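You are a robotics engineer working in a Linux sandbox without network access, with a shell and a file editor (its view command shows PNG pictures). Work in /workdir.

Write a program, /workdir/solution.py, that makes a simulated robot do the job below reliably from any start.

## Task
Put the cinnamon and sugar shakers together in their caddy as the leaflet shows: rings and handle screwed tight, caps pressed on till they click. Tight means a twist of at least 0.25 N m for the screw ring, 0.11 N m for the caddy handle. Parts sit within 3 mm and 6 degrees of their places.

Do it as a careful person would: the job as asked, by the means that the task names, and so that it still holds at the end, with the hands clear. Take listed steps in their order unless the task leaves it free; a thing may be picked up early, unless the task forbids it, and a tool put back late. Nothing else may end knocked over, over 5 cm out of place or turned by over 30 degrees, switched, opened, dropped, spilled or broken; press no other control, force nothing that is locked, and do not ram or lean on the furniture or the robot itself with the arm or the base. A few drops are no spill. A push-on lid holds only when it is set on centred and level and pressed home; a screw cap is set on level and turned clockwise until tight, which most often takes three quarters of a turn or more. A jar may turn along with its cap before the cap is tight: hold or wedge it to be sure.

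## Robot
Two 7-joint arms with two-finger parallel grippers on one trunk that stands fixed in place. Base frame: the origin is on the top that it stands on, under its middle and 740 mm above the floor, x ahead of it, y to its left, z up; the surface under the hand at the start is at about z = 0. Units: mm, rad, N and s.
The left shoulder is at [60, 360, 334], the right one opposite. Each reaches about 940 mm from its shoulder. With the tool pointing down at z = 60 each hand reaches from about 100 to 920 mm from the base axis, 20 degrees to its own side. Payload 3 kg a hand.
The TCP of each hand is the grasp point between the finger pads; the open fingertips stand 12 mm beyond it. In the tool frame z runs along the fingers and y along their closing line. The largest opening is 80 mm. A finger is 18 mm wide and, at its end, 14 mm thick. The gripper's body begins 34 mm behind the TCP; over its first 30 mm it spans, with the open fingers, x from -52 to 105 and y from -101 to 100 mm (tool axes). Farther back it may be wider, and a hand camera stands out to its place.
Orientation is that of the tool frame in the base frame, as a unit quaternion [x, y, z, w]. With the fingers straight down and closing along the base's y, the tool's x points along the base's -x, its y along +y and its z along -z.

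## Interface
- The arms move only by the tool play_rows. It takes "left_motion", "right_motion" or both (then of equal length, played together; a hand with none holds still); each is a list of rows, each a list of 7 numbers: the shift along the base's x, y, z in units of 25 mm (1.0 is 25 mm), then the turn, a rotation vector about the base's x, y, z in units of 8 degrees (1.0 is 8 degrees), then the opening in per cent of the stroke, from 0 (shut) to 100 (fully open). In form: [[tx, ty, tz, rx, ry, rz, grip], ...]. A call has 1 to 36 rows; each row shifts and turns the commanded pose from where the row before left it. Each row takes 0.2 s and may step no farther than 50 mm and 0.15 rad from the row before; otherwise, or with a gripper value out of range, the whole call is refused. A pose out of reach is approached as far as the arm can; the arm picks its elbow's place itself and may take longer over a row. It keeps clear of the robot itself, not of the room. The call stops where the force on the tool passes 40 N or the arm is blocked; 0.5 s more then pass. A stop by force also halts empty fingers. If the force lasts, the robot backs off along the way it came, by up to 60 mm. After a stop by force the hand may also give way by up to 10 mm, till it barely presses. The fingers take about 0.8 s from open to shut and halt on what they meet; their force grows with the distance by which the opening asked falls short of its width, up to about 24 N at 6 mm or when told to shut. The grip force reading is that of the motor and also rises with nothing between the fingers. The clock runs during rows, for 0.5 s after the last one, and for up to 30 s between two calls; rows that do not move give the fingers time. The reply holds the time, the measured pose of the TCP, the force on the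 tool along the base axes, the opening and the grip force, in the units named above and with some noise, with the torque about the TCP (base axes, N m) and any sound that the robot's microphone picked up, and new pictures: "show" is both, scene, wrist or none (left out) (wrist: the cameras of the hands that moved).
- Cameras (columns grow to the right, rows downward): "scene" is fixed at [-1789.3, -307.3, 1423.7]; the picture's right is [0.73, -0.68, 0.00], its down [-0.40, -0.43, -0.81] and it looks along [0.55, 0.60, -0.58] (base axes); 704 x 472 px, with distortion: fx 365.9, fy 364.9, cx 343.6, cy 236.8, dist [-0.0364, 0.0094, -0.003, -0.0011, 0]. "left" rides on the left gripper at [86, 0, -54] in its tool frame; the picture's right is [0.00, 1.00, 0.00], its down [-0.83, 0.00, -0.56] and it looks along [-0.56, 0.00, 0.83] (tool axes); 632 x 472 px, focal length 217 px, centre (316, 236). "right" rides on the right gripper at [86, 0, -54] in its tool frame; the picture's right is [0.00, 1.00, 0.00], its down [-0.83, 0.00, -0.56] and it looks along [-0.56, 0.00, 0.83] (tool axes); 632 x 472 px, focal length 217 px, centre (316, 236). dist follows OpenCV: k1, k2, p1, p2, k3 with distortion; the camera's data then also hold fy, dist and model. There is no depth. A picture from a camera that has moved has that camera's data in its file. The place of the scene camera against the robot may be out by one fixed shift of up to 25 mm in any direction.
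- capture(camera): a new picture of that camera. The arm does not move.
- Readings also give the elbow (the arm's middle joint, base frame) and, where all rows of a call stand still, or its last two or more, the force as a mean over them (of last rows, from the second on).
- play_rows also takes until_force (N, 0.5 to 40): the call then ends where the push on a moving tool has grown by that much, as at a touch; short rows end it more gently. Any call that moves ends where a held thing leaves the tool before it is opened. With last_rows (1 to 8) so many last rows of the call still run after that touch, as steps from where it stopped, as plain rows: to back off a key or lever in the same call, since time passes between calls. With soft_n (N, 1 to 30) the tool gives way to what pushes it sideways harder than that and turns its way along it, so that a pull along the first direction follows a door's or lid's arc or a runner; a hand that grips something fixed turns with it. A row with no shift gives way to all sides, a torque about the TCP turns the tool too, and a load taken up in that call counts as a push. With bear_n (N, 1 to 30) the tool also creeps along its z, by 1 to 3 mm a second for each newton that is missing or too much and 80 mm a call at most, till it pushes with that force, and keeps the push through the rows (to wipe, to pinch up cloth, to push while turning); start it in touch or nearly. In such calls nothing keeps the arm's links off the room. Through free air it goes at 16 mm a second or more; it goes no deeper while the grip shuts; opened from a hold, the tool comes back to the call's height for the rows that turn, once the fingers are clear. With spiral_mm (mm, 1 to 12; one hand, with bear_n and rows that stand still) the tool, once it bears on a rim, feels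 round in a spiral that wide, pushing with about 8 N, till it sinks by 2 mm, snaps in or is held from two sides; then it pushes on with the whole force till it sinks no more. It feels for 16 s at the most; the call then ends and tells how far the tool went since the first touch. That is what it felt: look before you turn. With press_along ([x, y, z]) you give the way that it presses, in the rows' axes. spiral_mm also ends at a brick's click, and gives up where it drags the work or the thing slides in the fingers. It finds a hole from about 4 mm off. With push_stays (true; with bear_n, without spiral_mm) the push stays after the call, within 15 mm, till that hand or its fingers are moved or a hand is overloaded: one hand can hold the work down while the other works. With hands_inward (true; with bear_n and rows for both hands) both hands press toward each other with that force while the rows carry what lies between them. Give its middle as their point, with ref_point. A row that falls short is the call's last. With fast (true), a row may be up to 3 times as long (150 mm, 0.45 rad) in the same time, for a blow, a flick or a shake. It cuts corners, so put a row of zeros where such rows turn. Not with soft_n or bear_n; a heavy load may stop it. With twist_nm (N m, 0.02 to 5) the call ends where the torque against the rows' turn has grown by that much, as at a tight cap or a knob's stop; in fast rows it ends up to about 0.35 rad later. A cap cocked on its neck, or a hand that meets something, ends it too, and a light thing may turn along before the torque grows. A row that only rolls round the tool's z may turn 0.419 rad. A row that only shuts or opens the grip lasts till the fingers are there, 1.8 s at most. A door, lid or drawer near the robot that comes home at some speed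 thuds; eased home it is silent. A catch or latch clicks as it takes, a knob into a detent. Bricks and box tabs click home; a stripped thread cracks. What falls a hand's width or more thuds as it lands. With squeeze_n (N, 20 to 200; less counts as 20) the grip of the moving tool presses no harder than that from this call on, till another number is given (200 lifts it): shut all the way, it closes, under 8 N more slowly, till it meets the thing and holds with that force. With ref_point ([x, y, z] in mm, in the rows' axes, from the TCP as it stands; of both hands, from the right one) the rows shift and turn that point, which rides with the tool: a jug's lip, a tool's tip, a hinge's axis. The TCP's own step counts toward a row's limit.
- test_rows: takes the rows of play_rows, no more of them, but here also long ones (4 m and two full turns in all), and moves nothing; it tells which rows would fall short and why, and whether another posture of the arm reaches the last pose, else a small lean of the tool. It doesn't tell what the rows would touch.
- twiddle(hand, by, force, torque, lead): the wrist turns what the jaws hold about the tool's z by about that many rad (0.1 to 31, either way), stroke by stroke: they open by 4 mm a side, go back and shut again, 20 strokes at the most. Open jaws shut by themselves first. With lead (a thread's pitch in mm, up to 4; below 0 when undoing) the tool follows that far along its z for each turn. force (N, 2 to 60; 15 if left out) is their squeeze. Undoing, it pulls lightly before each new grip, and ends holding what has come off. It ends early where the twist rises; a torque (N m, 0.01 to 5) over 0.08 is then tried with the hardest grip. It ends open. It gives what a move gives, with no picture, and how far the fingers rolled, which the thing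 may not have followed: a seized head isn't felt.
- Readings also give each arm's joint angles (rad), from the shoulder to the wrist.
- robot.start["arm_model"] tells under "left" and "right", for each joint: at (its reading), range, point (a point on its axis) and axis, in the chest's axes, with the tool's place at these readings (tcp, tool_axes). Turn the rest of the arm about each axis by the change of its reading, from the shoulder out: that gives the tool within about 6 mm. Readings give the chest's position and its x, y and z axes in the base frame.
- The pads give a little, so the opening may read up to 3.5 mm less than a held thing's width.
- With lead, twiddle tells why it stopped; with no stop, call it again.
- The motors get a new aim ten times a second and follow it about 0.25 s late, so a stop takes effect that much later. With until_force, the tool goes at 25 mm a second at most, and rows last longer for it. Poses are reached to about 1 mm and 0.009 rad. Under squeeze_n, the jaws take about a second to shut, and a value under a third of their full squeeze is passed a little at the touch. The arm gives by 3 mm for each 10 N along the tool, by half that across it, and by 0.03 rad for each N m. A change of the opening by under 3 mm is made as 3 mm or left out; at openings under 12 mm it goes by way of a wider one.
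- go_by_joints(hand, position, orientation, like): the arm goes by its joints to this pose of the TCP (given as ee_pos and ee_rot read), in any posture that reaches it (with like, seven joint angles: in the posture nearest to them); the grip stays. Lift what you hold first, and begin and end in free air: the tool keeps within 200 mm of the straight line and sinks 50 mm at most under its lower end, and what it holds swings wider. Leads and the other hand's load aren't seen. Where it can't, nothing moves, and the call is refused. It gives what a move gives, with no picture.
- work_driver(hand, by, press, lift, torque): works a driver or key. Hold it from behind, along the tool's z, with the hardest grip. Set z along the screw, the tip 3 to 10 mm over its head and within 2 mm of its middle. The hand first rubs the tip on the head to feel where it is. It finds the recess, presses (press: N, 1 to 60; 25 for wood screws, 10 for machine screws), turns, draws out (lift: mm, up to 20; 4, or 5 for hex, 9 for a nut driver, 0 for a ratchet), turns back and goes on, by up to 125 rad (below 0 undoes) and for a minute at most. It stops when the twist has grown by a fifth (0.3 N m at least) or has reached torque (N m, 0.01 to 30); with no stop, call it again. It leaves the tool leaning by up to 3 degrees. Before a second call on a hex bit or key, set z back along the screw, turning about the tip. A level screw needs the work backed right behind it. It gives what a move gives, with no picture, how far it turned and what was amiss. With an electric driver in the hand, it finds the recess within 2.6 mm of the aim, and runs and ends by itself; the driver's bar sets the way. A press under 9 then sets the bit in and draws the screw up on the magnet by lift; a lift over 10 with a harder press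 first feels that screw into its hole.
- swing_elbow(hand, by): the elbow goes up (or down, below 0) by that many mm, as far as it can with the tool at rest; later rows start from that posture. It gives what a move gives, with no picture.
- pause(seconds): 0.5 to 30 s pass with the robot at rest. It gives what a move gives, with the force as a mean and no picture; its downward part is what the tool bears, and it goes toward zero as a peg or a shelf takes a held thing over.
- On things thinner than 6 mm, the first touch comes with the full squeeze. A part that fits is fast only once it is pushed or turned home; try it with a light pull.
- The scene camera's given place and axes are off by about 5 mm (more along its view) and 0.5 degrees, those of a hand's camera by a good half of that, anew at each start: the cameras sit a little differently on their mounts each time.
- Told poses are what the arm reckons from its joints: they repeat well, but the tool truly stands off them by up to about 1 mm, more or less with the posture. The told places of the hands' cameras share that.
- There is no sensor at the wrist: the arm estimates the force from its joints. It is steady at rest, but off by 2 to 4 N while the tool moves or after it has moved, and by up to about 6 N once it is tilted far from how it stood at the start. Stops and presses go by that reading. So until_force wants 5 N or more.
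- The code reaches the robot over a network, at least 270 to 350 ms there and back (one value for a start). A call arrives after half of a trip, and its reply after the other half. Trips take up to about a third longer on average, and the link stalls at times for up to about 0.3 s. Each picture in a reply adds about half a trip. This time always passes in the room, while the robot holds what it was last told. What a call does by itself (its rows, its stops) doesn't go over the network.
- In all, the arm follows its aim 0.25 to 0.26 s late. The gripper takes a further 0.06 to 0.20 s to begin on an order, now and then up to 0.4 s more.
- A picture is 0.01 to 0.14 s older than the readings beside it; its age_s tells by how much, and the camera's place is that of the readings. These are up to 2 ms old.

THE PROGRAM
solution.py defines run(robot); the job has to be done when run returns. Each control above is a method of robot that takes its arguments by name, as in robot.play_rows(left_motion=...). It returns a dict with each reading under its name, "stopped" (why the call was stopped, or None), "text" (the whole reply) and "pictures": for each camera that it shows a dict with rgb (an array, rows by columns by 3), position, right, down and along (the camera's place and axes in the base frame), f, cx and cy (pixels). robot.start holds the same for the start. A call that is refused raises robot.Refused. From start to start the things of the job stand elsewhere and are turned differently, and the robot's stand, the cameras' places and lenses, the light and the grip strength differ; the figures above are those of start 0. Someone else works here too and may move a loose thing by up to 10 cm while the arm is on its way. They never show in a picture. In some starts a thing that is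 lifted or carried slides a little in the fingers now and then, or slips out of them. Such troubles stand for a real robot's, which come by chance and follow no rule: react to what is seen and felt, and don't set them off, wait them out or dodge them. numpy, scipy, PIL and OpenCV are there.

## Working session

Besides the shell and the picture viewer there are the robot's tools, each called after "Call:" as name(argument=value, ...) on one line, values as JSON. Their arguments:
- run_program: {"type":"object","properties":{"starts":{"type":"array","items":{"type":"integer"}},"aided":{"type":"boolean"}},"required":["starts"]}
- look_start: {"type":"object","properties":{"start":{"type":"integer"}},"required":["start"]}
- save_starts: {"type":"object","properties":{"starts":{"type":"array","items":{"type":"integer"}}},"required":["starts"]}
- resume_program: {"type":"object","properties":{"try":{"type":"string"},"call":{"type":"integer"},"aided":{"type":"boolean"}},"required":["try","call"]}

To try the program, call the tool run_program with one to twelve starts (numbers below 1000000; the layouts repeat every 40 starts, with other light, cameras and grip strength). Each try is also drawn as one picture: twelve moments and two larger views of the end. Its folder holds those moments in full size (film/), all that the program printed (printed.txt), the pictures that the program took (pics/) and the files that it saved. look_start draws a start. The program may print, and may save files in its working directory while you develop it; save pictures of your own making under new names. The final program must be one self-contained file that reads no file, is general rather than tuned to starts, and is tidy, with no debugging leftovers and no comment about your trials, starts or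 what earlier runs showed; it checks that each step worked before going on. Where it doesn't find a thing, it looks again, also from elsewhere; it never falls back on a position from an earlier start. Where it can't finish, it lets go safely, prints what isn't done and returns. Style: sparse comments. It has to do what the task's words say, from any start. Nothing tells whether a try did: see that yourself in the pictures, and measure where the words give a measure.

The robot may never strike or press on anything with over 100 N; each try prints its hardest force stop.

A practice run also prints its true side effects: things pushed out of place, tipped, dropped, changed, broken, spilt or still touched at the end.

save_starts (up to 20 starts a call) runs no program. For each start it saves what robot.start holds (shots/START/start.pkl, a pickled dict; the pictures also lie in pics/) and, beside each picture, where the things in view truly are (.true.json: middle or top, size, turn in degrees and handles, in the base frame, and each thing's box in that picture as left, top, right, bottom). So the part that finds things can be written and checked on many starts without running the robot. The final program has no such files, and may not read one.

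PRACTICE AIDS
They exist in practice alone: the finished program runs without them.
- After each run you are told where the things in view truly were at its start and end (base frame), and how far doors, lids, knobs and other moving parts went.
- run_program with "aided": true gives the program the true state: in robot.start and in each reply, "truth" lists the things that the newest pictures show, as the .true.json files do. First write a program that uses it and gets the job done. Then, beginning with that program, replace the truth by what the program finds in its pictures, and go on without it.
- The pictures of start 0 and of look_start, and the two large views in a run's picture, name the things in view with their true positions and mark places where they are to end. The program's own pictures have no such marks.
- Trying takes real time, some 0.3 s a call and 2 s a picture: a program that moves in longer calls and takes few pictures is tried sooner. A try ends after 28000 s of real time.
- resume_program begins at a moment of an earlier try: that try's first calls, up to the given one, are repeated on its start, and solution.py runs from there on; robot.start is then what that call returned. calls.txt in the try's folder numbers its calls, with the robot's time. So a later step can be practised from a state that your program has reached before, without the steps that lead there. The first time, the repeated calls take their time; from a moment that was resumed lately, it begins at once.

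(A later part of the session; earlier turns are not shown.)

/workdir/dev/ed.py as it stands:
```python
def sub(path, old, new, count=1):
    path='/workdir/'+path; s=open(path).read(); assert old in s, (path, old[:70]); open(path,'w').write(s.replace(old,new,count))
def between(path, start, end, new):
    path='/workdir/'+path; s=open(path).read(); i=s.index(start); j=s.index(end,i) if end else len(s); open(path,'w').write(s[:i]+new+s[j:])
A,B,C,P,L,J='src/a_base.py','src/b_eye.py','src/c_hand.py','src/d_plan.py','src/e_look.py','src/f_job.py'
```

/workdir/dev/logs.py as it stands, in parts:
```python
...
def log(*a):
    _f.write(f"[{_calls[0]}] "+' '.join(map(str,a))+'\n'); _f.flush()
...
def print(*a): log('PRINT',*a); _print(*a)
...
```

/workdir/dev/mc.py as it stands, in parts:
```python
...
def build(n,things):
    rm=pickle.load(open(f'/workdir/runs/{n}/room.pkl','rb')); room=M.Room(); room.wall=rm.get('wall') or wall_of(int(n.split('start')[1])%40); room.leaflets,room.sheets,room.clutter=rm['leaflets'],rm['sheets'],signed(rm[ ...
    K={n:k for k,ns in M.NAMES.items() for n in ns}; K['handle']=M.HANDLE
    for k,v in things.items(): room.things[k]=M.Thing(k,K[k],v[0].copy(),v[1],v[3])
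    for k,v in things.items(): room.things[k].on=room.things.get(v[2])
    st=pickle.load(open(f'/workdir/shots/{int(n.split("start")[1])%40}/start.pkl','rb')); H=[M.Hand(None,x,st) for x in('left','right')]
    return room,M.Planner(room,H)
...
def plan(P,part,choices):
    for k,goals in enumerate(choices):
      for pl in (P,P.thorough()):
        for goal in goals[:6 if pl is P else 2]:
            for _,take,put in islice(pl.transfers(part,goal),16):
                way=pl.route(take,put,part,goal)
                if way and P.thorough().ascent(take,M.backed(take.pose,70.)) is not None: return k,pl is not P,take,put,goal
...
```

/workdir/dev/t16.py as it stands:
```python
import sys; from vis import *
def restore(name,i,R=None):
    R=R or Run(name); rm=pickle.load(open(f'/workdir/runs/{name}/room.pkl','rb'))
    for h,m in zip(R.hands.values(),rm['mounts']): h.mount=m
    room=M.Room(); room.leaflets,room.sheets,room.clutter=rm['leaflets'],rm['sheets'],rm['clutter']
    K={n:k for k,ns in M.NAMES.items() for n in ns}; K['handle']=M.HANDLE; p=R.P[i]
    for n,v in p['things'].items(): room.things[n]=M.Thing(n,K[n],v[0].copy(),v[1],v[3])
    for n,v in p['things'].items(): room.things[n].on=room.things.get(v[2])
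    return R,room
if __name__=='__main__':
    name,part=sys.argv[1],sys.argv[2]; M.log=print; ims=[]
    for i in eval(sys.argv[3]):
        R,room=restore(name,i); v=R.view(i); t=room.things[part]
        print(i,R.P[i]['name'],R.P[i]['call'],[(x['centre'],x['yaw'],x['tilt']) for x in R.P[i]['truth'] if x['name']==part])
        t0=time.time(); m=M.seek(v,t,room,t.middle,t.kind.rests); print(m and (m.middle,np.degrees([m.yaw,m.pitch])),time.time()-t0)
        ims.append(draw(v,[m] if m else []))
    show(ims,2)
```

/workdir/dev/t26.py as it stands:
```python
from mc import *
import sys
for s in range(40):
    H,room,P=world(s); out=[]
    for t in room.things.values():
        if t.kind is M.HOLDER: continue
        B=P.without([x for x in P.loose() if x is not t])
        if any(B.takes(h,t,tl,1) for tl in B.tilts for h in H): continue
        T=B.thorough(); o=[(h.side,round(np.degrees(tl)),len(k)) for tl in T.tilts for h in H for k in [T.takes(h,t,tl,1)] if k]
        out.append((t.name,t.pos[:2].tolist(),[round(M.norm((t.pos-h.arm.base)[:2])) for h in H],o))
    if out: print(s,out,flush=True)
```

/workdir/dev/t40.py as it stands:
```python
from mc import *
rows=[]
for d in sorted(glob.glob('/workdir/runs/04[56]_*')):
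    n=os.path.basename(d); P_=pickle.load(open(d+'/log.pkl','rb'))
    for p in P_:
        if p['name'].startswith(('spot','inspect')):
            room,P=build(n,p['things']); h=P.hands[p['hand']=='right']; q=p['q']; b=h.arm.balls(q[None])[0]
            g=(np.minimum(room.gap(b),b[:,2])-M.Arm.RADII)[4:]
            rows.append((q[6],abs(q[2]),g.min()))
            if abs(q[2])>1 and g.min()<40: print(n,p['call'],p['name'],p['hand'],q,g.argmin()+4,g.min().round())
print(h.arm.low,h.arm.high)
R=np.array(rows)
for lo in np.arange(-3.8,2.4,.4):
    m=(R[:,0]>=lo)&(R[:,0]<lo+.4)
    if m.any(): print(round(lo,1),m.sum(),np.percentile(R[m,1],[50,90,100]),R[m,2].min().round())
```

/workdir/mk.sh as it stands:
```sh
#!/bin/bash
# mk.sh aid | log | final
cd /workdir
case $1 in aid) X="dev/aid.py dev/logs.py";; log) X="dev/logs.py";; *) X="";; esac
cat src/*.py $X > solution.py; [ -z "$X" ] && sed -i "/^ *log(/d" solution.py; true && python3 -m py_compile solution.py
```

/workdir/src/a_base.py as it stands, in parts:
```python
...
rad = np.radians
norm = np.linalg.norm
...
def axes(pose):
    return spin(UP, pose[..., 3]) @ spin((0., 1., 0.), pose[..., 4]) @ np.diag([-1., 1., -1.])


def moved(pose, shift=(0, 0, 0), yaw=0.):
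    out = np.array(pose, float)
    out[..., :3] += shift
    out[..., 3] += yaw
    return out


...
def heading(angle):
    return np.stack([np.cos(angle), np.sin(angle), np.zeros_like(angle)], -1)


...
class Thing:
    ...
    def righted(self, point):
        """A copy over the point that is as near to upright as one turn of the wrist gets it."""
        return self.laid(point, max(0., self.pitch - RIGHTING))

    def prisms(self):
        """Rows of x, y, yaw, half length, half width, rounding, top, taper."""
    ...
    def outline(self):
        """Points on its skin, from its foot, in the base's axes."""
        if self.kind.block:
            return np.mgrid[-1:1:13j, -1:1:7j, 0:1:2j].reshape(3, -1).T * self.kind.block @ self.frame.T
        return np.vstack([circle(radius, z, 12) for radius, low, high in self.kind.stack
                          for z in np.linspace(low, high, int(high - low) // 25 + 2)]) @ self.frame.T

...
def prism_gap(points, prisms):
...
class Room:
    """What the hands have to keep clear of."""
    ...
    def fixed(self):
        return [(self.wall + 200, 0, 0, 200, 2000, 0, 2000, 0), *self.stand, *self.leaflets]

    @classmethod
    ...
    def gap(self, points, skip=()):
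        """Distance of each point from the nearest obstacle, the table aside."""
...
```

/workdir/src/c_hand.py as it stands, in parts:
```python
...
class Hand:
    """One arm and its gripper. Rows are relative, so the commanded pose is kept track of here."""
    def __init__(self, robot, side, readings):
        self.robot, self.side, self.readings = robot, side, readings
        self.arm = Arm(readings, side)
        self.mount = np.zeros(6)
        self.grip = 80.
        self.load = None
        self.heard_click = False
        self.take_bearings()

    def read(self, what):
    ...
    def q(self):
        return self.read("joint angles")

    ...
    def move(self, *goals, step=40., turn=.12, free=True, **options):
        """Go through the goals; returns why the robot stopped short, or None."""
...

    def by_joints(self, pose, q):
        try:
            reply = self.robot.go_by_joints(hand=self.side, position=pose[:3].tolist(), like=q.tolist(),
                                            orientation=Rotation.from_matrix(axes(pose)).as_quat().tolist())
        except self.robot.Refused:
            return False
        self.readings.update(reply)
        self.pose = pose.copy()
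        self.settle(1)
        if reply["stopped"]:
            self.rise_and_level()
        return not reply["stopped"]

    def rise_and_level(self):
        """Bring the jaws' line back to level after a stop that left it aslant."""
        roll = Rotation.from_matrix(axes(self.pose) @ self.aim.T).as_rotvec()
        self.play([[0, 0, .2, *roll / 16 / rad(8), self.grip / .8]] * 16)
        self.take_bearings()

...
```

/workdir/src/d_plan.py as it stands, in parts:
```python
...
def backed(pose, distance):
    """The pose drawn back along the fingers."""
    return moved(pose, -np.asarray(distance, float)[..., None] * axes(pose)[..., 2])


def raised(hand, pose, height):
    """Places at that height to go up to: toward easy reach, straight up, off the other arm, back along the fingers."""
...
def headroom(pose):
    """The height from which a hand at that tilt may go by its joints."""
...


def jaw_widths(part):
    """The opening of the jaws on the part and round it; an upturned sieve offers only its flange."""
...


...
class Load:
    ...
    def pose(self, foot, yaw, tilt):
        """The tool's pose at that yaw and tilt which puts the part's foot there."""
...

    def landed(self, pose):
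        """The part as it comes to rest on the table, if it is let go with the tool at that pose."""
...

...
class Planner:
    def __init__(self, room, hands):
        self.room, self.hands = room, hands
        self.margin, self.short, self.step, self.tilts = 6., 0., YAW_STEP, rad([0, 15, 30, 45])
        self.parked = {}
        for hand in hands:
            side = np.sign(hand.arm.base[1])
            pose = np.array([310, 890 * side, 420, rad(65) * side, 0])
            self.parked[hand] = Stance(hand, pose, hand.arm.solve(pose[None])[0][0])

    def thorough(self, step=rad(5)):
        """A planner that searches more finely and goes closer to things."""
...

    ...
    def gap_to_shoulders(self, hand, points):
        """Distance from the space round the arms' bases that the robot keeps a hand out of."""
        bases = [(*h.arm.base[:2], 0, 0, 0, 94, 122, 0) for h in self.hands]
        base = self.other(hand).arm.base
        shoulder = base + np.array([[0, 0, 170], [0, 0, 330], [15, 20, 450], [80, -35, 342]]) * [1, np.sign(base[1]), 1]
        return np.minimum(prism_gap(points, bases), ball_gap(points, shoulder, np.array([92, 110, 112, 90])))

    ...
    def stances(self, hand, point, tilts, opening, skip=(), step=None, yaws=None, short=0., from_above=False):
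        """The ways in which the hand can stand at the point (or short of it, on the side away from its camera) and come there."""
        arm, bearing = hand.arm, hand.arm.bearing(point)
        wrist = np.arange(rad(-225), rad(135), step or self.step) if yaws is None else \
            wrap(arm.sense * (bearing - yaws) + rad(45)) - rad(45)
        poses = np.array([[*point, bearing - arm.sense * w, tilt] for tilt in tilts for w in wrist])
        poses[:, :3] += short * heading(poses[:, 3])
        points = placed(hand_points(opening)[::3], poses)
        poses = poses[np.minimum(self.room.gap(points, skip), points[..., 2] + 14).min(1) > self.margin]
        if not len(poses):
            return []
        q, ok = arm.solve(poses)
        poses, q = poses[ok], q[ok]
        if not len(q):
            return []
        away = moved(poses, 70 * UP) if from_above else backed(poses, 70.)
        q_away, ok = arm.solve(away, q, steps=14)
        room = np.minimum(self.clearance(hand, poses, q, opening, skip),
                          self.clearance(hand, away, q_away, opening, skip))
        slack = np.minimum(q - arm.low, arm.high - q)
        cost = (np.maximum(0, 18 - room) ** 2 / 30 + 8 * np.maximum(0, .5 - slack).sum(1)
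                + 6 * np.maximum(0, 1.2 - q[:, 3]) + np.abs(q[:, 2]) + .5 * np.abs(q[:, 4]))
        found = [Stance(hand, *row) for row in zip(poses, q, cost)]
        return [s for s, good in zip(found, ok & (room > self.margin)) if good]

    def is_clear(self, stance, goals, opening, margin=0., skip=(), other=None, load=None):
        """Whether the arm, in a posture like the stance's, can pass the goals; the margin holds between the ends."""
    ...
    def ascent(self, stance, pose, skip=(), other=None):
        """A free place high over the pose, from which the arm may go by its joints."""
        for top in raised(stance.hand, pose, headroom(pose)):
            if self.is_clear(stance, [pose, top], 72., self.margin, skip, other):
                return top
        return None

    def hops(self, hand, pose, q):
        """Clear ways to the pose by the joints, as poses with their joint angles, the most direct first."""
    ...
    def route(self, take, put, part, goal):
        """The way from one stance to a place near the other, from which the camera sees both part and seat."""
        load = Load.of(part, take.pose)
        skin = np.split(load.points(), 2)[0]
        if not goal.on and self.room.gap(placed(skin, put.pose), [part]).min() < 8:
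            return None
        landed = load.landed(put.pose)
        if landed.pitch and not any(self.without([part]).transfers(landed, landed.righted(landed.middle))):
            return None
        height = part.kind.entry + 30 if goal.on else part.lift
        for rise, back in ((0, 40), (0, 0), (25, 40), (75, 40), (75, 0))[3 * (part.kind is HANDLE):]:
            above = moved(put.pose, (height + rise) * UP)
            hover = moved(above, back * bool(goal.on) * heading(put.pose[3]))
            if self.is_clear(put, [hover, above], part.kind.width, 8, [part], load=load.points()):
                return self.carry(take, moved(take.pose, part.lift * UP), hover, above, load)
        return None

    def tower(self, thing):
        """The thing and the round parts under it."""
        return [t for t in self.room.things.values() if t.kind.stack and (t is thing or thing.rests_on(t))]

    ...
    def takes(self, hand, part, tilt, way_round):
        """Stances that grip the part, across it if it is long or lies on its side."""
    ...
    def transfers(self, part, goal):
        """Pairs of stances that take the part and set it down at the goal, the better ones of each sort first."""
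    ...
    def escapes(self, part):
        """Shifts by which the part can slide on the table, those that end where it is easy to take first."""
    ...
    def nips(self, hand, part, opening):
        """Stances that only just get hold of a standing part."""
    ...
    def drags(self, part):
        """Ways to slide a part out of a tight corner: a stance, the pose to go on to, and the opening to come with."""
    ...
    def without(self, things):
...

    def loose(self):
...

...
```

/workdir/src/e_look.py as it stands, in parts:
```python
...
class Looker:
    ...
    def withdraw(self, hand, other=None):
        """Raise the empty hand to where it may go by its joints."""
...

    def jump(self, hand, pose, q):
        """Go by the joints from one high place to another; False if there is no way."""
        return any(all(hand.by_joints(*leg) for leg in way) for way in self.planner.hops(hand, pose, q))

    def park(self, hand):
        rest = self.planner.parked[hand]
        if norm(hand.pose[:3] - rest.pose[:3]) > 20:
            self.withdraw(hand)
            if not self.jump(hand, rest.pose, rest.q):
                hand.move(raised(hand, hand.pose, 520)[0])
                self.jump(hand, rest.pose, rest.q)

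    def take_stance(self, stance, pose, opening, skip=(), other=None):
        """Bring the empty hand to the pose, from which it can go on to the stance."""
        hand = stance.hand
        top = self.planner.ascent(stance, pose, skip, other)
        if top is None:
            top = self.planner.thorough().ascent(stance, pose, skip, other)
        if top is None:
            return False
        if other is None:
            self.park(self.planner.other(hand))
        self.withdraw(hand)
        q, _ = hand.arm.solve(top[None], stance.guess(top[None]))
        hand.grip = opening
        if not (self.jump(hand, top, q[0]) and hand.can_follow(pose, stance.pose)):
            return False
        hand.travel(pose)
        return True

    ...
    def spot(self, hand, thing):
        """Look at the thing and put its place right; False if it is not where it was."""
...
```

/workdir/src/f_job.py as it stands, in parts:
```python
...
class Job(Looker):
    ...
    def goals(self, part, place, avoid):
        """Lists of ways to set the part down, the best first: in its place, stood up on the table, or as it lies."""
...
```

```bash
cd /workdir/dev; cat > e4.py <<'EOF'
from ed import *
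sub(P,"pose = np.array([310, 890 * side, 420, rad(65) * side, 0])","pose = np.array([430, 772 * side, 420, rad(48) * side, 0])")
sub(P,"[15, 20, 450], [80, -35, 342]","[5, 8, 450], [65, -58, 342]")
sub(A,'''        return [(self.wall + 200, 0, 0, 200, 2000, 0, 2000, 0), *self.stand, *self.leaflets]
''','''        """The wall ahead, the side wall as near as it may be, the robot's stand and the leaflets."""
        return [(self.wall + 200, 0, 0, 200, 2000, 0, 2000, 0), (0, -1090, 0, 2000, 200, 0, 2000, 0),
                *self.stand, *self.leaflets]
''')
sub(C,'''        self.heard_click = False
''','''        self.heard_click = False
        self.barred = []
''')
sub(C,'''    def by_joints(self, pose, q):
        try:''','''    def by_joints(self, pose, q):
        """False if the hand does not get there; a goal short of which it was once stopped is not tried again."""
        if any(norm(pose[:3] - goal) < 50 for goal in self.barred):
            return False
        try:''')
sub(C,'''        if reply["stopped"]:
            self.rise_and_level()''','''        if reply["stopped"]:
            self.barred.append(pose[:3])
            self.rise_and_level()''')
between(L,"    def jump(self","    def take_stance",'''    def jump(self, hand, pose, q):
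        """Go by the joints from one high place to another, if need be from higher still; False if there is no way."""
        for height in (0, 520):
            if hand.pose[2] < height - 10:
                hand.move(raised(hand, hand.pose, height)[0])
            if any(all(hand.by_joints(*leg) for leg in way) for way in self.planner.hops(hand, pose, q)):
                return True
        return False

    def park(self, hand):
        rest = self.planner.parked[hand]
        if norm(hand.pose[:3] - rest.pose[:3]) > 20:
            self.withdraw(hand)
            self.jump(hand, rest.pose, rest.q)

''')
sub(P,'''        for top in raised(stance.hand, pose, headroom(pose)):
            if self.is_clear(stance, [pose, top], 72., self.margin, skip, other):
                return top
        return None
''','''        for share in (1, .3) if pose[4] else (1,):
            for top in raised(stance.hand, pose * [1, 1, 1, 1, share], headroom(pose)):
                if self.is_clear(stance, [pose, top], 72., self.margin, skip, other):
                    return top
        return None
''')
sub(P,'''        if landed.pitch and not any(self.without([part]).transfers(landed, landed.righted(landed.middle))):
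            return None
''','''        if landed.pitch and not self.without([part]).can_right(landed):
            return None
''')
sub(P,'''    def tower(self''','''    def can_right(self, part):
        """Whether a hand can come to a fallen part and stand it up on the spot."""
        return any(self.ascent(take, backed(take.pose, 70.)) is not None
                   for _, take, _ in islice(self.transfers(part, part.righted(part.middle)), 4))

    def tower(self''')
EOF
python3 e4.py; cat > t43.py <<'EOF'
from mc import *
from collections import Counter
def cases():
    done=set()
    for d in sorted(glob.glob('/workdir/runs/03[35]_*')+glob.glob('/workdir/runs/04[256]_*'))[::-1]:
        n=os.path.basename(d); s=int(n.split('start')[1])%40
        if not os.path.exists(d+'/room.pkl'): continue
        for p in pickle.load(open(d+'/log.pkl','rb')):
            nm=p['name'][5:]
            if p['name'].startswith('spot') and nm!='handle' and (s,nm) not in done and p['things'][nm][2] is None:
                done.add((s,nm)); yield n,nm,p['things']
def solve(room,P,t):
    J=M.Job.__new__(M.Job); J.planner=P
    if t.kind is M.CADDY:
        B=P.without(P.loose()).thorough()
        if any(B.ascent(s,M.backed(s.pose,70.)) is not None for tl in B.tilts for h in B.hands for s in B.takes(h,t,tl,1)): return 'plain'
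    else:
        G=J.goals(t,None,()); G=[G[0][:2]]
        r=plan(P,t,G)
        if r: return 'thorough' if r[1] else 'plain'
        B=P.without([x for x in P.loose() if x is not t])
        if any(B.transfers(t,G[0][0])) and plan(B,t,G): return 'clear'
    T=P.thorough()
    for st,end,op in T.drags(t):
        if T.ascent(st,M.backed(st.pose,70.)) is not None: return 'drag'
if __name__=='__main__':
    rng=np.random.default_rng(int(sys.argv[1])); C=Counter(); bad=[]; L=list(cases()); t0=time.time()
    while time.time()-t0<float(sys.argv[2]):
        n,nm,things=L[rng.integers(len(L))]; room,P=build(n,things); t=room.things[nm]; p0=t.pos.copy()
        for _ in range(100):
            t.pos=p0+rng.uniform(50,95)*M.heading(rng.uniform(0,6.28))
            if room.gap(t.pos+t.outline(),[t]).min()>6 and t.pos[0]>-30: break
        else: continue
        if any(s.cost<4 for h in P.hands for s in P.takes(h,t,0.,1)): C['easy']+=1; continue
        r=solve(room,P,t); C[r]+=1
        if r in(None,'drag'): print(r,n,nm,t.pos.round(),flush=True)
        if r is None: bad.append((n,nm,things,t.pos))
    print(C); pickle.dump(bad,open(f'mv{sys.argv[1]}.pkl','wb'))
EOF
(python3 t43.py 1 480 > /tmp/a0.txt 2>&1 &) ; python3 t43.py 2 480 > /tmp/a1.txt 2>&1; sleep 30; cat /tmp/a0.txt /tmp/a1.txt
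```

```text
None 035_start122 silver sieve [ 434. -116.    0.]
None 045_start181 sugar shaker [16. 79.  0.]
drag 035_start120 caddy [  91. -139.    0.]
drag 045_start166 caddy [113. -84.   0.]
drag 045_start174 gold sieve [-13. 204.   0.]
None 046_start184 gold sieve [196. 290.   0.]
drag 045_start170 caddy [174. -60.   0.]
drag 045_start176 first ring [ 177. -382.    0.]
drag 035_start121 first ring [160. 288.   0.]
drag 042_start138 second ring [142. 270.   0.]
drag 035_start121 brown cap [ 38. 103.   0.]
drag 035_start125 silver sieve [ 175. -382.    0.]
None 046_start193 white cap [  7. 114.   0.]
drag 035_start125 silver sieve [ 176. -403.    0.]
drag 035_start125 gold sieve [158. 292.   0.]
None 045_start182 first ring [ 163. -325.    0.]
None 045_start170 white cap [ 15. 191.   0.]
drag 045_start175 white cap [ 94. 248.   0.]
drag 046_start190 sugar shaker [ 3. 96.  0.]
None 046_start189 white cap [157. 311.   0.]
drag 045_start172 first ring [-23. 121.   0.]
drag 046_start193 white cap [34. 95.  0.]
drag 045_start175 white cap [194. 289.   0.]
Counter({'easy': 390, 'plain': 199, 'thorough': 37, 'drag': 16, None: 7})
drag 042_start138 sugar shaker [191. 335.   0.]
None 042_start131 silver sieve [ 18. 105.   0.]
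None 035_start122 silver sieve [ 419. -126.    0.]
drag 042_start131 silver sieve [-11. 110.   0.]
drag 042_start131 second ring [170. 312.   0.]
None 045_start170 white cap [-12. 192.   0.]
None 042_start140 white cap [219. 306.   0.]
drag 045_start175 white cap [214. 286.   0.]
None 045_start172 first ring [ 18. 136.   0.]
None 046_start184 white cap [467. 117.   0.]
drag 035_start120 caddy [  75. -105.    0.]
drag 035_start124 sugar shaker [ 27. 114.   0.]
drag 035_start120 caddy [  83. -137.    0.]
None 042_start133 brown cap [ 444. -176.    0.]
None 046_start192 white cap [472. -17.   0.]
drag 046_start185 silver sieve [  40. -120.    0.]
None 045_start172 first ring [ 23. 106.   0.]
drag 046_start191 first ring [143. 450.   0.]
None 045_start170 white cap [109. 267.   0.]
None 046_start185 silver sieve [ 32. -77.   0.]
drag 046_start187 caddy [178.  13.   0.]
None 045_start176 silver sieve [ 167. -363.    0.]
drag 045_start182 silver sieve [  94. -241.    0.]
drag 046_start190 sugar shaker [10. 89.  0.]
drag 035_start121 second ring [351.  15.   0.]
None 045_start176 sugar shaker [43. 71.  0.]
None 042_start139 gold sieve [27. 96.  0.]
drag 046_start188 silver sieve [ 138. -267.    0.]
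drag 045_start174 gold sieve [ -5. 183.   0.]
Counter({'easy': 508, 'plain': 230, 'thorough': 42, 'drag': 15, None: 14})
```

```bash
cd /workdir/dev; cat > t44.py <<'EOF'
from t43 import *
B=pickle.load(open('mv1.pkl','rb'))+pickle.load(open('mv2.pkl','rb'))
B.append(('046_start187','brown cap',pickle.load(open('/workdir/runs/046_start187/log.pkl','rb'))[-1]['things'],np.array([11.,-116,0])))
for n,nm,things,pos in B[int(sys.argv[1])::2]:
    room,P=build(n,things); t=room.things[nm]; t.pos=pos; out=[]; t0=time.time()
    for T in (P.thorough(),P.without([x for x in P.loose() if x is not t]).thorough()):
        op=M.jaw_widths(t)[1]; N=[s for h in T.hands for s in T.nips(h,t,op)]
        K=sum(len(T.takes(h,t,tl,1)) for tl in T.tilts for h in T.hands)
        out.append((K,len(N),sum(T.ascent(s,M.backed(s.pose,70.)) is not None for s in N[::max(1,len(N)//8)]),len(list(islice(T.drags(t),3)))))
    print(n,nm,pos.round()[:2],out,'handle',round(M.norm(room.things['handle'].pos-pos)),'leaf',M.prism_gap(pos,room.leaflets).round(),round(time.time()-t0),flush=True)
EOF
(python3 t44.py 0 > /tmp/a0.txt 2>&1 &) ; python3 t44.py 1 > /tmp/a1.txt 2>&1; sleep 20; cat /tmp/a0.txt /tmp/a1.txt; timeout 300 python3 t26.py
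```

```text
035_start122 silver sieve [ 434. -116.] [(0, 0, 0, 0), (0, 0, 0, 0)] handle 347 leaf 38.0 2
046_start184 gold sieve [196. 290.] [(0, 0, 0, 0), (0, 0, 0, 0)] handle 110 leaf 336.0 11
045_start182 first ring [ 163. -325.] [(0, 0, 0, 0), (0, 0, 0, 0)] handle 559 leaf 261.0 10
046_start189 white cap [157. 311.] [(0, 0, 0, 0), (0, 0, 0, 0)] handle 310 leaf 414.0 10
035_start122 silver sieve [ 419. -126.] [(0, 0, 0, 0), (0, 0, 0, 0)] handle 357 leaf 51.0 2
042_start140 white cap [219. 306.] [(0, 0, 0, 0), (0, 0, 0, 0)] handle 71 leaf 230.0 7
046_start184 white cap [467. 117.] [(0, 0, 0, 0), (0, 0, 0, 0)] handle 218 leaf 38.0 2
046_start192 white cap [472. -17.] [(0, 0, 0, 0), (0, 0, 0, 0)] handle 322 leaf 46.0 2
045_start170 white cap [109. 267.] [(0, 0, 0, 0), (0, 0, 0, 0)] handle 83 leaf 243.0 3
045_start176 silver sieve [ 167. -363.] [(0, 0, 0, 0), (0, 0, 0, 0)] handle 601 leaf 334.0 8
042_start139 gold sieve [27. 96.] [(0, 0, 0, 0), (0, 0, 0, 0)] handle 301 leaf 454.0 10
045_start181 sugar shaker [16. 79.] [(0, 1, 0, 3), (0, 1, 0, 3)] handle 328 leaf 436.0 9
046_start193 white cap [  7. 114.] [(1, 6, 6, 0), (1, 6, 6, 0)] handle 331 leaf 446.0 14
045_start170 white cap [ 15. 191.] [(3, 6, 5, 1), (3, 6, 5, 1)] handle 196 leaf 344.0 14
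042_start131 silver sieve [ 18. 105.] [(0, 1, 1, 0), (0, 1, 1, 0)] handle 510 leaf 484.0 12
045_start170 white cap [-12. 192.] [(5, 10, 9, 0), (5, 10, 9, 0)] handle 220 leaf 371.0 13
045_start172 first ring [ 18. 136.] [(4, 16, 4, 3), (4, 16, 4, 3)] handle 243 leaf 445.0 16
042_start133 brown cap [ 444. -176.] [(0, 0, 0, 0), (0, 0, 0, 0)] handle 348 leaf 45.0 2
045_start172 first ring [ 23. 106.] [(0, 3, 0, 0), (0, 3, 0, 0)] handle 248 leaf 437.0 12
046_start185 silver sieve [ 32. -77.] [(0, 1, 0, 3), (0, 1, 0, 3)] handle 454 leaf 450.0 8
045_start176 sugar shaker [43. 71.] [(0, 3, 2, 2), (0, 3, 2, 2)] handle 311 leaf 426.0 9
046_start187 brown cap [  11. -116.] [(2, 8, 7, 0), (2, 8, 7, 0)] handle 422 leaf 430.0 14
1 [('brown cap', [99.0, 39.0], [323, 401], [])]
6 [('ring 1', [140.0, -252.0], [617, 134], [('left', -22, 8), ('left', 45, 5), ('right', 45, 17)])]
10 [('white cap', [75.0, 214.0], [147, 574], [('right', -22, 2), ('left', 45, 3)])]
12 [('caddy', [159.0, 4.0], [369, 377], [])]
15 [('white cap', [180.0, 239.0], [171, 611], [('right', -12, 6)])]
16 [('ring 1', [131.0, -453.0], [816, 117], [])]
17 [('ring 2', [21.0, 160.0], [204, 522], [('right', 30, 1), ('left', 38, 2), ('right', 38, 4), ('left', 45, 4), ('right', 45, 3)])]
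20 [('sugar shaker', [64.0, 234.0], [126, 594], [('left', 60, 3), ('left', 75, 1)])]
```

```bash
cd /workdir/dev; cat > t45.py <<'EOF'
from t43 import *
B=pickle.load(open('mv1.pkl','rb'))+pickle.load(open('mv2.pkl','rb'))
for n,nm,things,pos in B:
    if pos[0]<400: continue
    room,P=build(n,things); t=room.things[nm]; t.pos=pos
    print(n,nm,pos,sorted((round(M.prism_gap(pos,x.prisms()).item()),x.name) for x in room.things.values() if x is not t)[:3])
for n,nm,things,pos in [b for b in B if b[3][0]<10]+[('046_start187','brown cap',pickle.load(open('/workdir/runs/046_start187/log.pkl','rb'))[-1]['things'],np.array([11.,-116,0]))]:
    room,P=build(n,things); t=room.things[nm]; t.pos=pos; T=P.thorough(); E=T.escapes(t); print(n,pos,np.array(E)[:,:2].round().tolist())
    for s in [s for h in T.hands for s in T.nips(h,t,61.)]:
        print(s.hand.side,s.pose,round(s.cost),''.join('01'[bool(T.is_clear(s,[s.pose,M.moved(s.pose,e+M.UP),M.backed(M.moved(s.pose,e+M.UP),70.)],61.,skip=[t]))] for e in E))
EOF
python3 t45.py
```

```text
035_start122 silver sieve [ 433.72 -116.23    0.  ] [(44, 'caddy'), (56, 'cinnamon shaker'), (57, 'gold sieve')]
035_start122 silver sieve [ 418.82 -126.27    0.  ] [(31, 'caddy'), (44, 'cinnamon shaker'), (45, 'gold sieve')]
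046_start184 white cap [467.41 117.46   0.  ] [(36, 'caddy'), (55, 'second ring'), (58, 'sugar shaker')]
042_start133 brown cap [ 443.58 -176.06    0.  ] [(33, 'caddy'), (45, 'first ring'), (48, 'cinnamon shaker')]
046_start192 white cap [472.37 -17.     0.  ] [(46, 'caddy'), (57, 'first ring'), (60, 'cinnamon shaker')]
046_start193 [  7.45 113.51   0.  ] [[56.0, 32.0], [65.0, -0.0], [33.0, 56.0], [15.0, 26.0], [26.0, 15.0], [56.0, -33.0], [0.0, 65.0], [-56.0, 33.0], [-32.0, 56.0], [-26.0, 15.0], [-65.0, 0.0], [-26.0, -15.0], [-56.0, -32.0], [0.0, 30.0], [30.0, -0.0], [-15.0, 26.0], [26.0, -15.0], [-30.0, 0.0], [15.0, -26.0], [-0.0, -30.0], [-15.0, -26.0]]
left [ -1.03 118.81  16.85  -3.7    0.79] 28 000000000111100001000
left [ -1.46 118.05  16.85  -3.61   0.79] 30 000000000110100001000
left [ -4.42 120.93  16.85  -3.7    0.79] 36 000000000111100001001
left [ -5.03 119.87  16.85  -3.61   0.79] 36 000000000111100001000
left [ -7.82 123.05  16.85  -3.7    0.79] 44 000000000011100001001
left [ -8.59 121.68  16.85  -3.61   0.79] 44 000000000111100001000
045_start170 [-12.44 191.84   0.  ] [[56.0, -33.0], [32.0, -56.0], [15.0, -26.0], [-0.0, -30.0], [26.0, -15.0], [65.0, -0.0], [-15.0, -26.0], [-33.0, -56.0], [-56.0, -32.0], [-26.0, -15.0], [-30.0, 0.0], [-65.0, 0.0], [-26.0, 15.0], [-56.0, 33.0], [-0.0, -65.0], [30.0, -0.0], [26.0, 15.0], [56.0, 32.0], [15.0, 26.0], [0.0, 30.0], [-15.0, 26.0]]
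left [-19.3  184.56  16.89  -2.33   0.52] 26 000000000111110000000
left [-18.64 183.99  16.89  -2.24   0.52] 29 000000000011110000000
left [-16.4  182.65  16.89  -1.98   0.52] 31 000000000001110000000
left [ -7.95 182.9   16.89  -1.11   0.52] 31 000000000000000000000
left [-22.9  182.53  16.89  -2.41   0.52] 38 000000000111110100001
left [-22.04 181.65  16.89  -2.33   0.52] 34 000000000011110000001
left [-21.12 180.85  16.89  -2.24   0.52] 36 000000000011110000001
left [-25.88 179.87  16.89  -2.41   0.52] 44 000000000111110100001
left [-24.79 178.74  16.89  -2.33   0.52] 44 000000000011110000001
left [-23.6  177.71  16.89  -2.24   0.52] 45 000000000011110000001
046_start187 [  11. -116.    0.] [[56.0, -32.0], [65.0, 0.0], [33.0, -56.0], [15.0, -26.0], [26.0, -15.0], [56.0, 33.0], [30.0, 0.0], [-56.0, -33.0], [0.0, -65.0], [-32.0, -56.0], [-26.0, -15.0], [-65.0, -0.0], [-56.0, 32.0], [0.0, -30.0], [-15.0, -26.0], [26.0, 15.0], [15.0, 26.0], [-30.0, -0.0], [32.0, 56.0], [-26.0, 15.0], [-0.0, 30.0], [-15.0, 26.0]]
right [   2.46 -121.21   16.85    3.69    0.79] 28 0000000000111000010100
right [   2.04 -120.44   16.85    3.6     0.79] 28 0000000000110000010000
right [  -0.95 -123.29   16.85    3.69    0.79] 36 0000000000011000010100
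right [  -1.54 -122.22   16.85    3.6     0.79] 36 0000000000111000010000
right [  -2.04 -121.1    16.85    3.51    0.79] 39 0000000000110000010000
right [  -4.37 -125.37   16.85    3.69    0.79] 44 0000000000011000010101
right [  -5.13 -124.     16.85    3.6     0.79] 44 0000000000011000010100
right [  -5.76 -122.56   16.85    3.51    0.79] 46 0000100000110000010000
```

```bash
cd /workdir/dev; sed -i 's/if abs(q\[2\])>1 and g.min()<40: print(n,p\[.call.\],p\[.name.\],p\[.hand.\],q,g.argmin()+4,g.min().round())/if g.min()<15 or abs(q[2])>1.5: print(n,p["call"],p["name"],p["hand"],p["pose"][0].round(),q,g.argmin()+4,g.min().round(),b[g.argmin()+4].round())/' t40.py; python3 t40.py | grep start
```

```text
045_start166 60 spot caddy left [180. -34.  94.] [ 1.2   0.13  0.07  2.68 -0.01  0.34  0.29] 11 11.0 [ 81.  28. 301.]
045_start170 365 spot brown cap left [ 111. -154.   84.] [1.22 0.38 0.21 2.31 0.39 0.52 1.14] 8 13.0 [ 73. -38. 383.]
045_start170 396 spot white cap left [ 92. 167.  66.] [1.24 0.14 0.1  2.81 0.09 0.98 0.04] 11 5.0 [ 52.  63. 277.]
045_start174 104 spot gold sieve left [ 97. 167.  74.] [1.22 0.11 0.09 2.81 0.09 1.01 0.04] 11 9.0 [ 59.  61. 284.]
045_start174 109 spot gold sieve left [ 48. 180.  74.] [1.38 0.06 0.06 2.89 0.3  0.96 0.08] 11 0.0 [ 24.  75. 287.]
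045_start174 116 spot gold sieve left [ 74. 164.  75.] [ 1.38  0.09 -0.03  2.83  0.23  0.99  0.06] 11 -0.0 [ 49.  59. 287.]
045_start174 122 spot gold sieve left [ 68. 172.  73.] [1.31 0.09 0.08 2.85 0.2  0.98 0.07] 11 0.0 [ 37.  68. 285.]
045_start175 65 spot cinnamon shaker left [178. -22. 130.] [ 1.17 -0.02  0.1   2.73  0.    0.43  0.53] 11 11.0 [ 77.  40. 338.]
045_start176 139 spot sugar shaker right [124. 110. 128.] [1.26 0.21 0.12 2.37 0.29 0.73 0.72] 8 8.0 [ 77.  10. 425.]
045_start177 183 inspect first ring right [301.  48. 153.] [-0.31  1.16  1.55  2.31 -1.37  1.53 -0.38] 14 97.0 [274.  76. 298.]
045_start177 189 spot first ring right [317.  33. 167.] [-0.38  1.14  1.59  2.33 -1.35  1.53 -0.41] 14 160.0 [289.  60. 312.]
045_start182 60 spot caddy left [153. -38.  94.] [ 1.24  0.12  0.1   2.69 -0.03  0.33 -2.45] 11 -8.0 [ 60.  31. 302.]
045_start182 116 spot gold sieve right [140. 106.  90.] [ 1.57  0.26 -0.23  2.58 -0.63  0.1  -2.02] 11 8.0 [ 72. -43. 262.]
046_start184 469 inspect handle right [369.  16. 254.] [-0.92  0.61  1.83  2.48 -1.    0.83 -2.15] 14 66.0 [337.  -5. 399.]
046_start184 475 spot handle right [383.  30. 208.] [-0.7   0.52  1.56  2.44 -1.03  0.67 -2.12] 14 136.0 [351.   8. 353.]
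046_start187 108 spot sugar shaker right [154. 174. 130.] [ 1.22  0.31  0.18  2.25 -0.1   0.59  0.06] 8 12.0 [ 77.  23. 406.]
046_start189 418 inspect white cap right [ 407. -140.  154.] [-0.81  1.34  1.55  2.2  -1.01  1.79  0.82] 14 91.0 [470. -99. 283.]
046_start189 424 spot white cap right [ 401. -143.  174.] [-0.83  1.31  1.6   2.22 -0.97  1.8   0.83] 13 137.0 [488. -86. 353.]
046_start192 204 spot first ring right [236.  60.  69.] [ 1.78  0.93 -0.63  1.67  0.22  1.73 -0.41] 4 -16.0 [ 45. -63. 468.]
046_start192 298 spot first ring left [240.  54. 101.] [-0.72  0.14  1.59  2.92 -0.43  0.12 -3.41] 6 71.0 [181. 247. 471.]
046_start192 579 inspect brown cap left [353.   5. 153.] [-0.74  0.97  1.53  2.56 -1.52  0.97 -1.86] 14 96.0 [321.  28. 298.]
046_start192 585 spot brown cap left [372.  -7. 180.] [-0.73  0.96  1.58  2.49 -1.45  0.99 -1.93] 5 154.0 [317. 380. 480.]
046_start192 645 inspect handle right [350. -87. 255.] [-1.23  0.79  2.01  2.6  -0.8   1.11 -2.53] 14 70.0 [350. -88. 405.]
046_start192 662 spot handle right [379. -59. 213.] [-1.02  0.64  1.77  2.52 -0.81  0.95 -2.55] 14 141.0 [378. -59. 364.]
046_start193 205 spot first ring left [372.  66. 166.] [-0.7   0.91  1.57  2.39 -1.06  1.36  0.05] 14 155.0 [375.  27. 311.]
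```

```bash
cd /workdir/dev; cat > e5.py <<'EOF'
from ed import *
sub(P,'''+ 8 * np.maximum(0, .5 - slack).sum(1)
''','''+ 8 * np.maximum(0, .5 - slack).sum(1) + 2 * np.maximum(0, 1.2 - slack[:, 6])
''')
EOF
python3 e5.py
cat > t46.py <<'EOF'
from mc import *
for s in range(40):
    st=pickle.load(open(f'/workdir/shots/{s}/start.pkl','rb')); H=[M.Hand(None,x,st) for x in('left','right')]; room=M.Room(); P=M.Planner(room,H); out=[]
    for h in H[::-1]:
        p=np.r_[h.pose[:2],380,h.pose[3:]]; q=h.arm.solve(p[None],h.q[None])[0][0]; st[h.side+'_joint angles']=q; h.pose=p
        if h.side=='right': g,gq=P.parked[h].pose,P.parked[h].q
        else:
            g=np.array([390,110,380,0,M.rad(24)]); g=M.moved(g,-M.axes(g)@M.CAMERA+50*M.UP); gq=h.arm.solve(g[None])[0][0]
        out.append([len(list(w)) for w in P.hops(h,g,gq)][:2])
    print(s,out,end='; ')
EOF
python3 t46.py; cd ..; ./mk.sh log
```

```text
0 [[2, 2], [1, 2]]; 1 [[3, 3], [2, 2]]; 2 [[2, 2], [1, 2]]; 3 [[1, 2], [1, 2]]; 4 [[1, 2], [1, 2]]; 5 [[2, 2], [1, 2]]; 6 [[1, 2], [1, 2]]; 7 [[2, 2], [1, 2]]; 8 [[1, 2], [1, 2]]; 9 [[2, 2], [1, 2]]; 10 [[2, 2], [1, 2]]; 11 [[2, 2], [4, 4]]; 12 [[1, 2], [2, 2]]; 13 [[2, 2], [1, 2]]; 14 [[2, 2], [2, 2]]; 15 [[1, 2], [1, 2]]; 16 [[1, 2], [1, 2]]; 17 [[2, 2], [1, 2]]; 18 [[2, 2], [1, 2]]; 19 [[2, 2], [1, 2]]; 20 [[1, 2], [1, 2]]; 21 [[2, 2], [1, 2]]; 22 [[2, 2], [1, 2]]; 23 [[1, 2], [1, 2]]; 24 [[2, 2], [2, 2]]; 25 [[2, 2], [2, 2]]; 26 [[3, 3], [1, 2]]; 27 [[2, 2], [2, 2]]; 28 [[1, 2], [2, 2]]; 29 [[1, 2], [1, 2]]; 30 [[2, 2], [1, 2]]; 31 [[3, 3], [4, 4]]; 32 [[2, 2], [1, 2]]; 33 [[2, 2], [1, 2]]; 34 [[2, 2], [1, 2]]; 35 [[2, 2], [1, 2]]; 36 [[2, 2], [1, 2]]; 37 [[1, 2], [1, 2]]; 38 [[1, 2], [1, 2]]; 39 [[2, 2], [2, 2]]; 
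```

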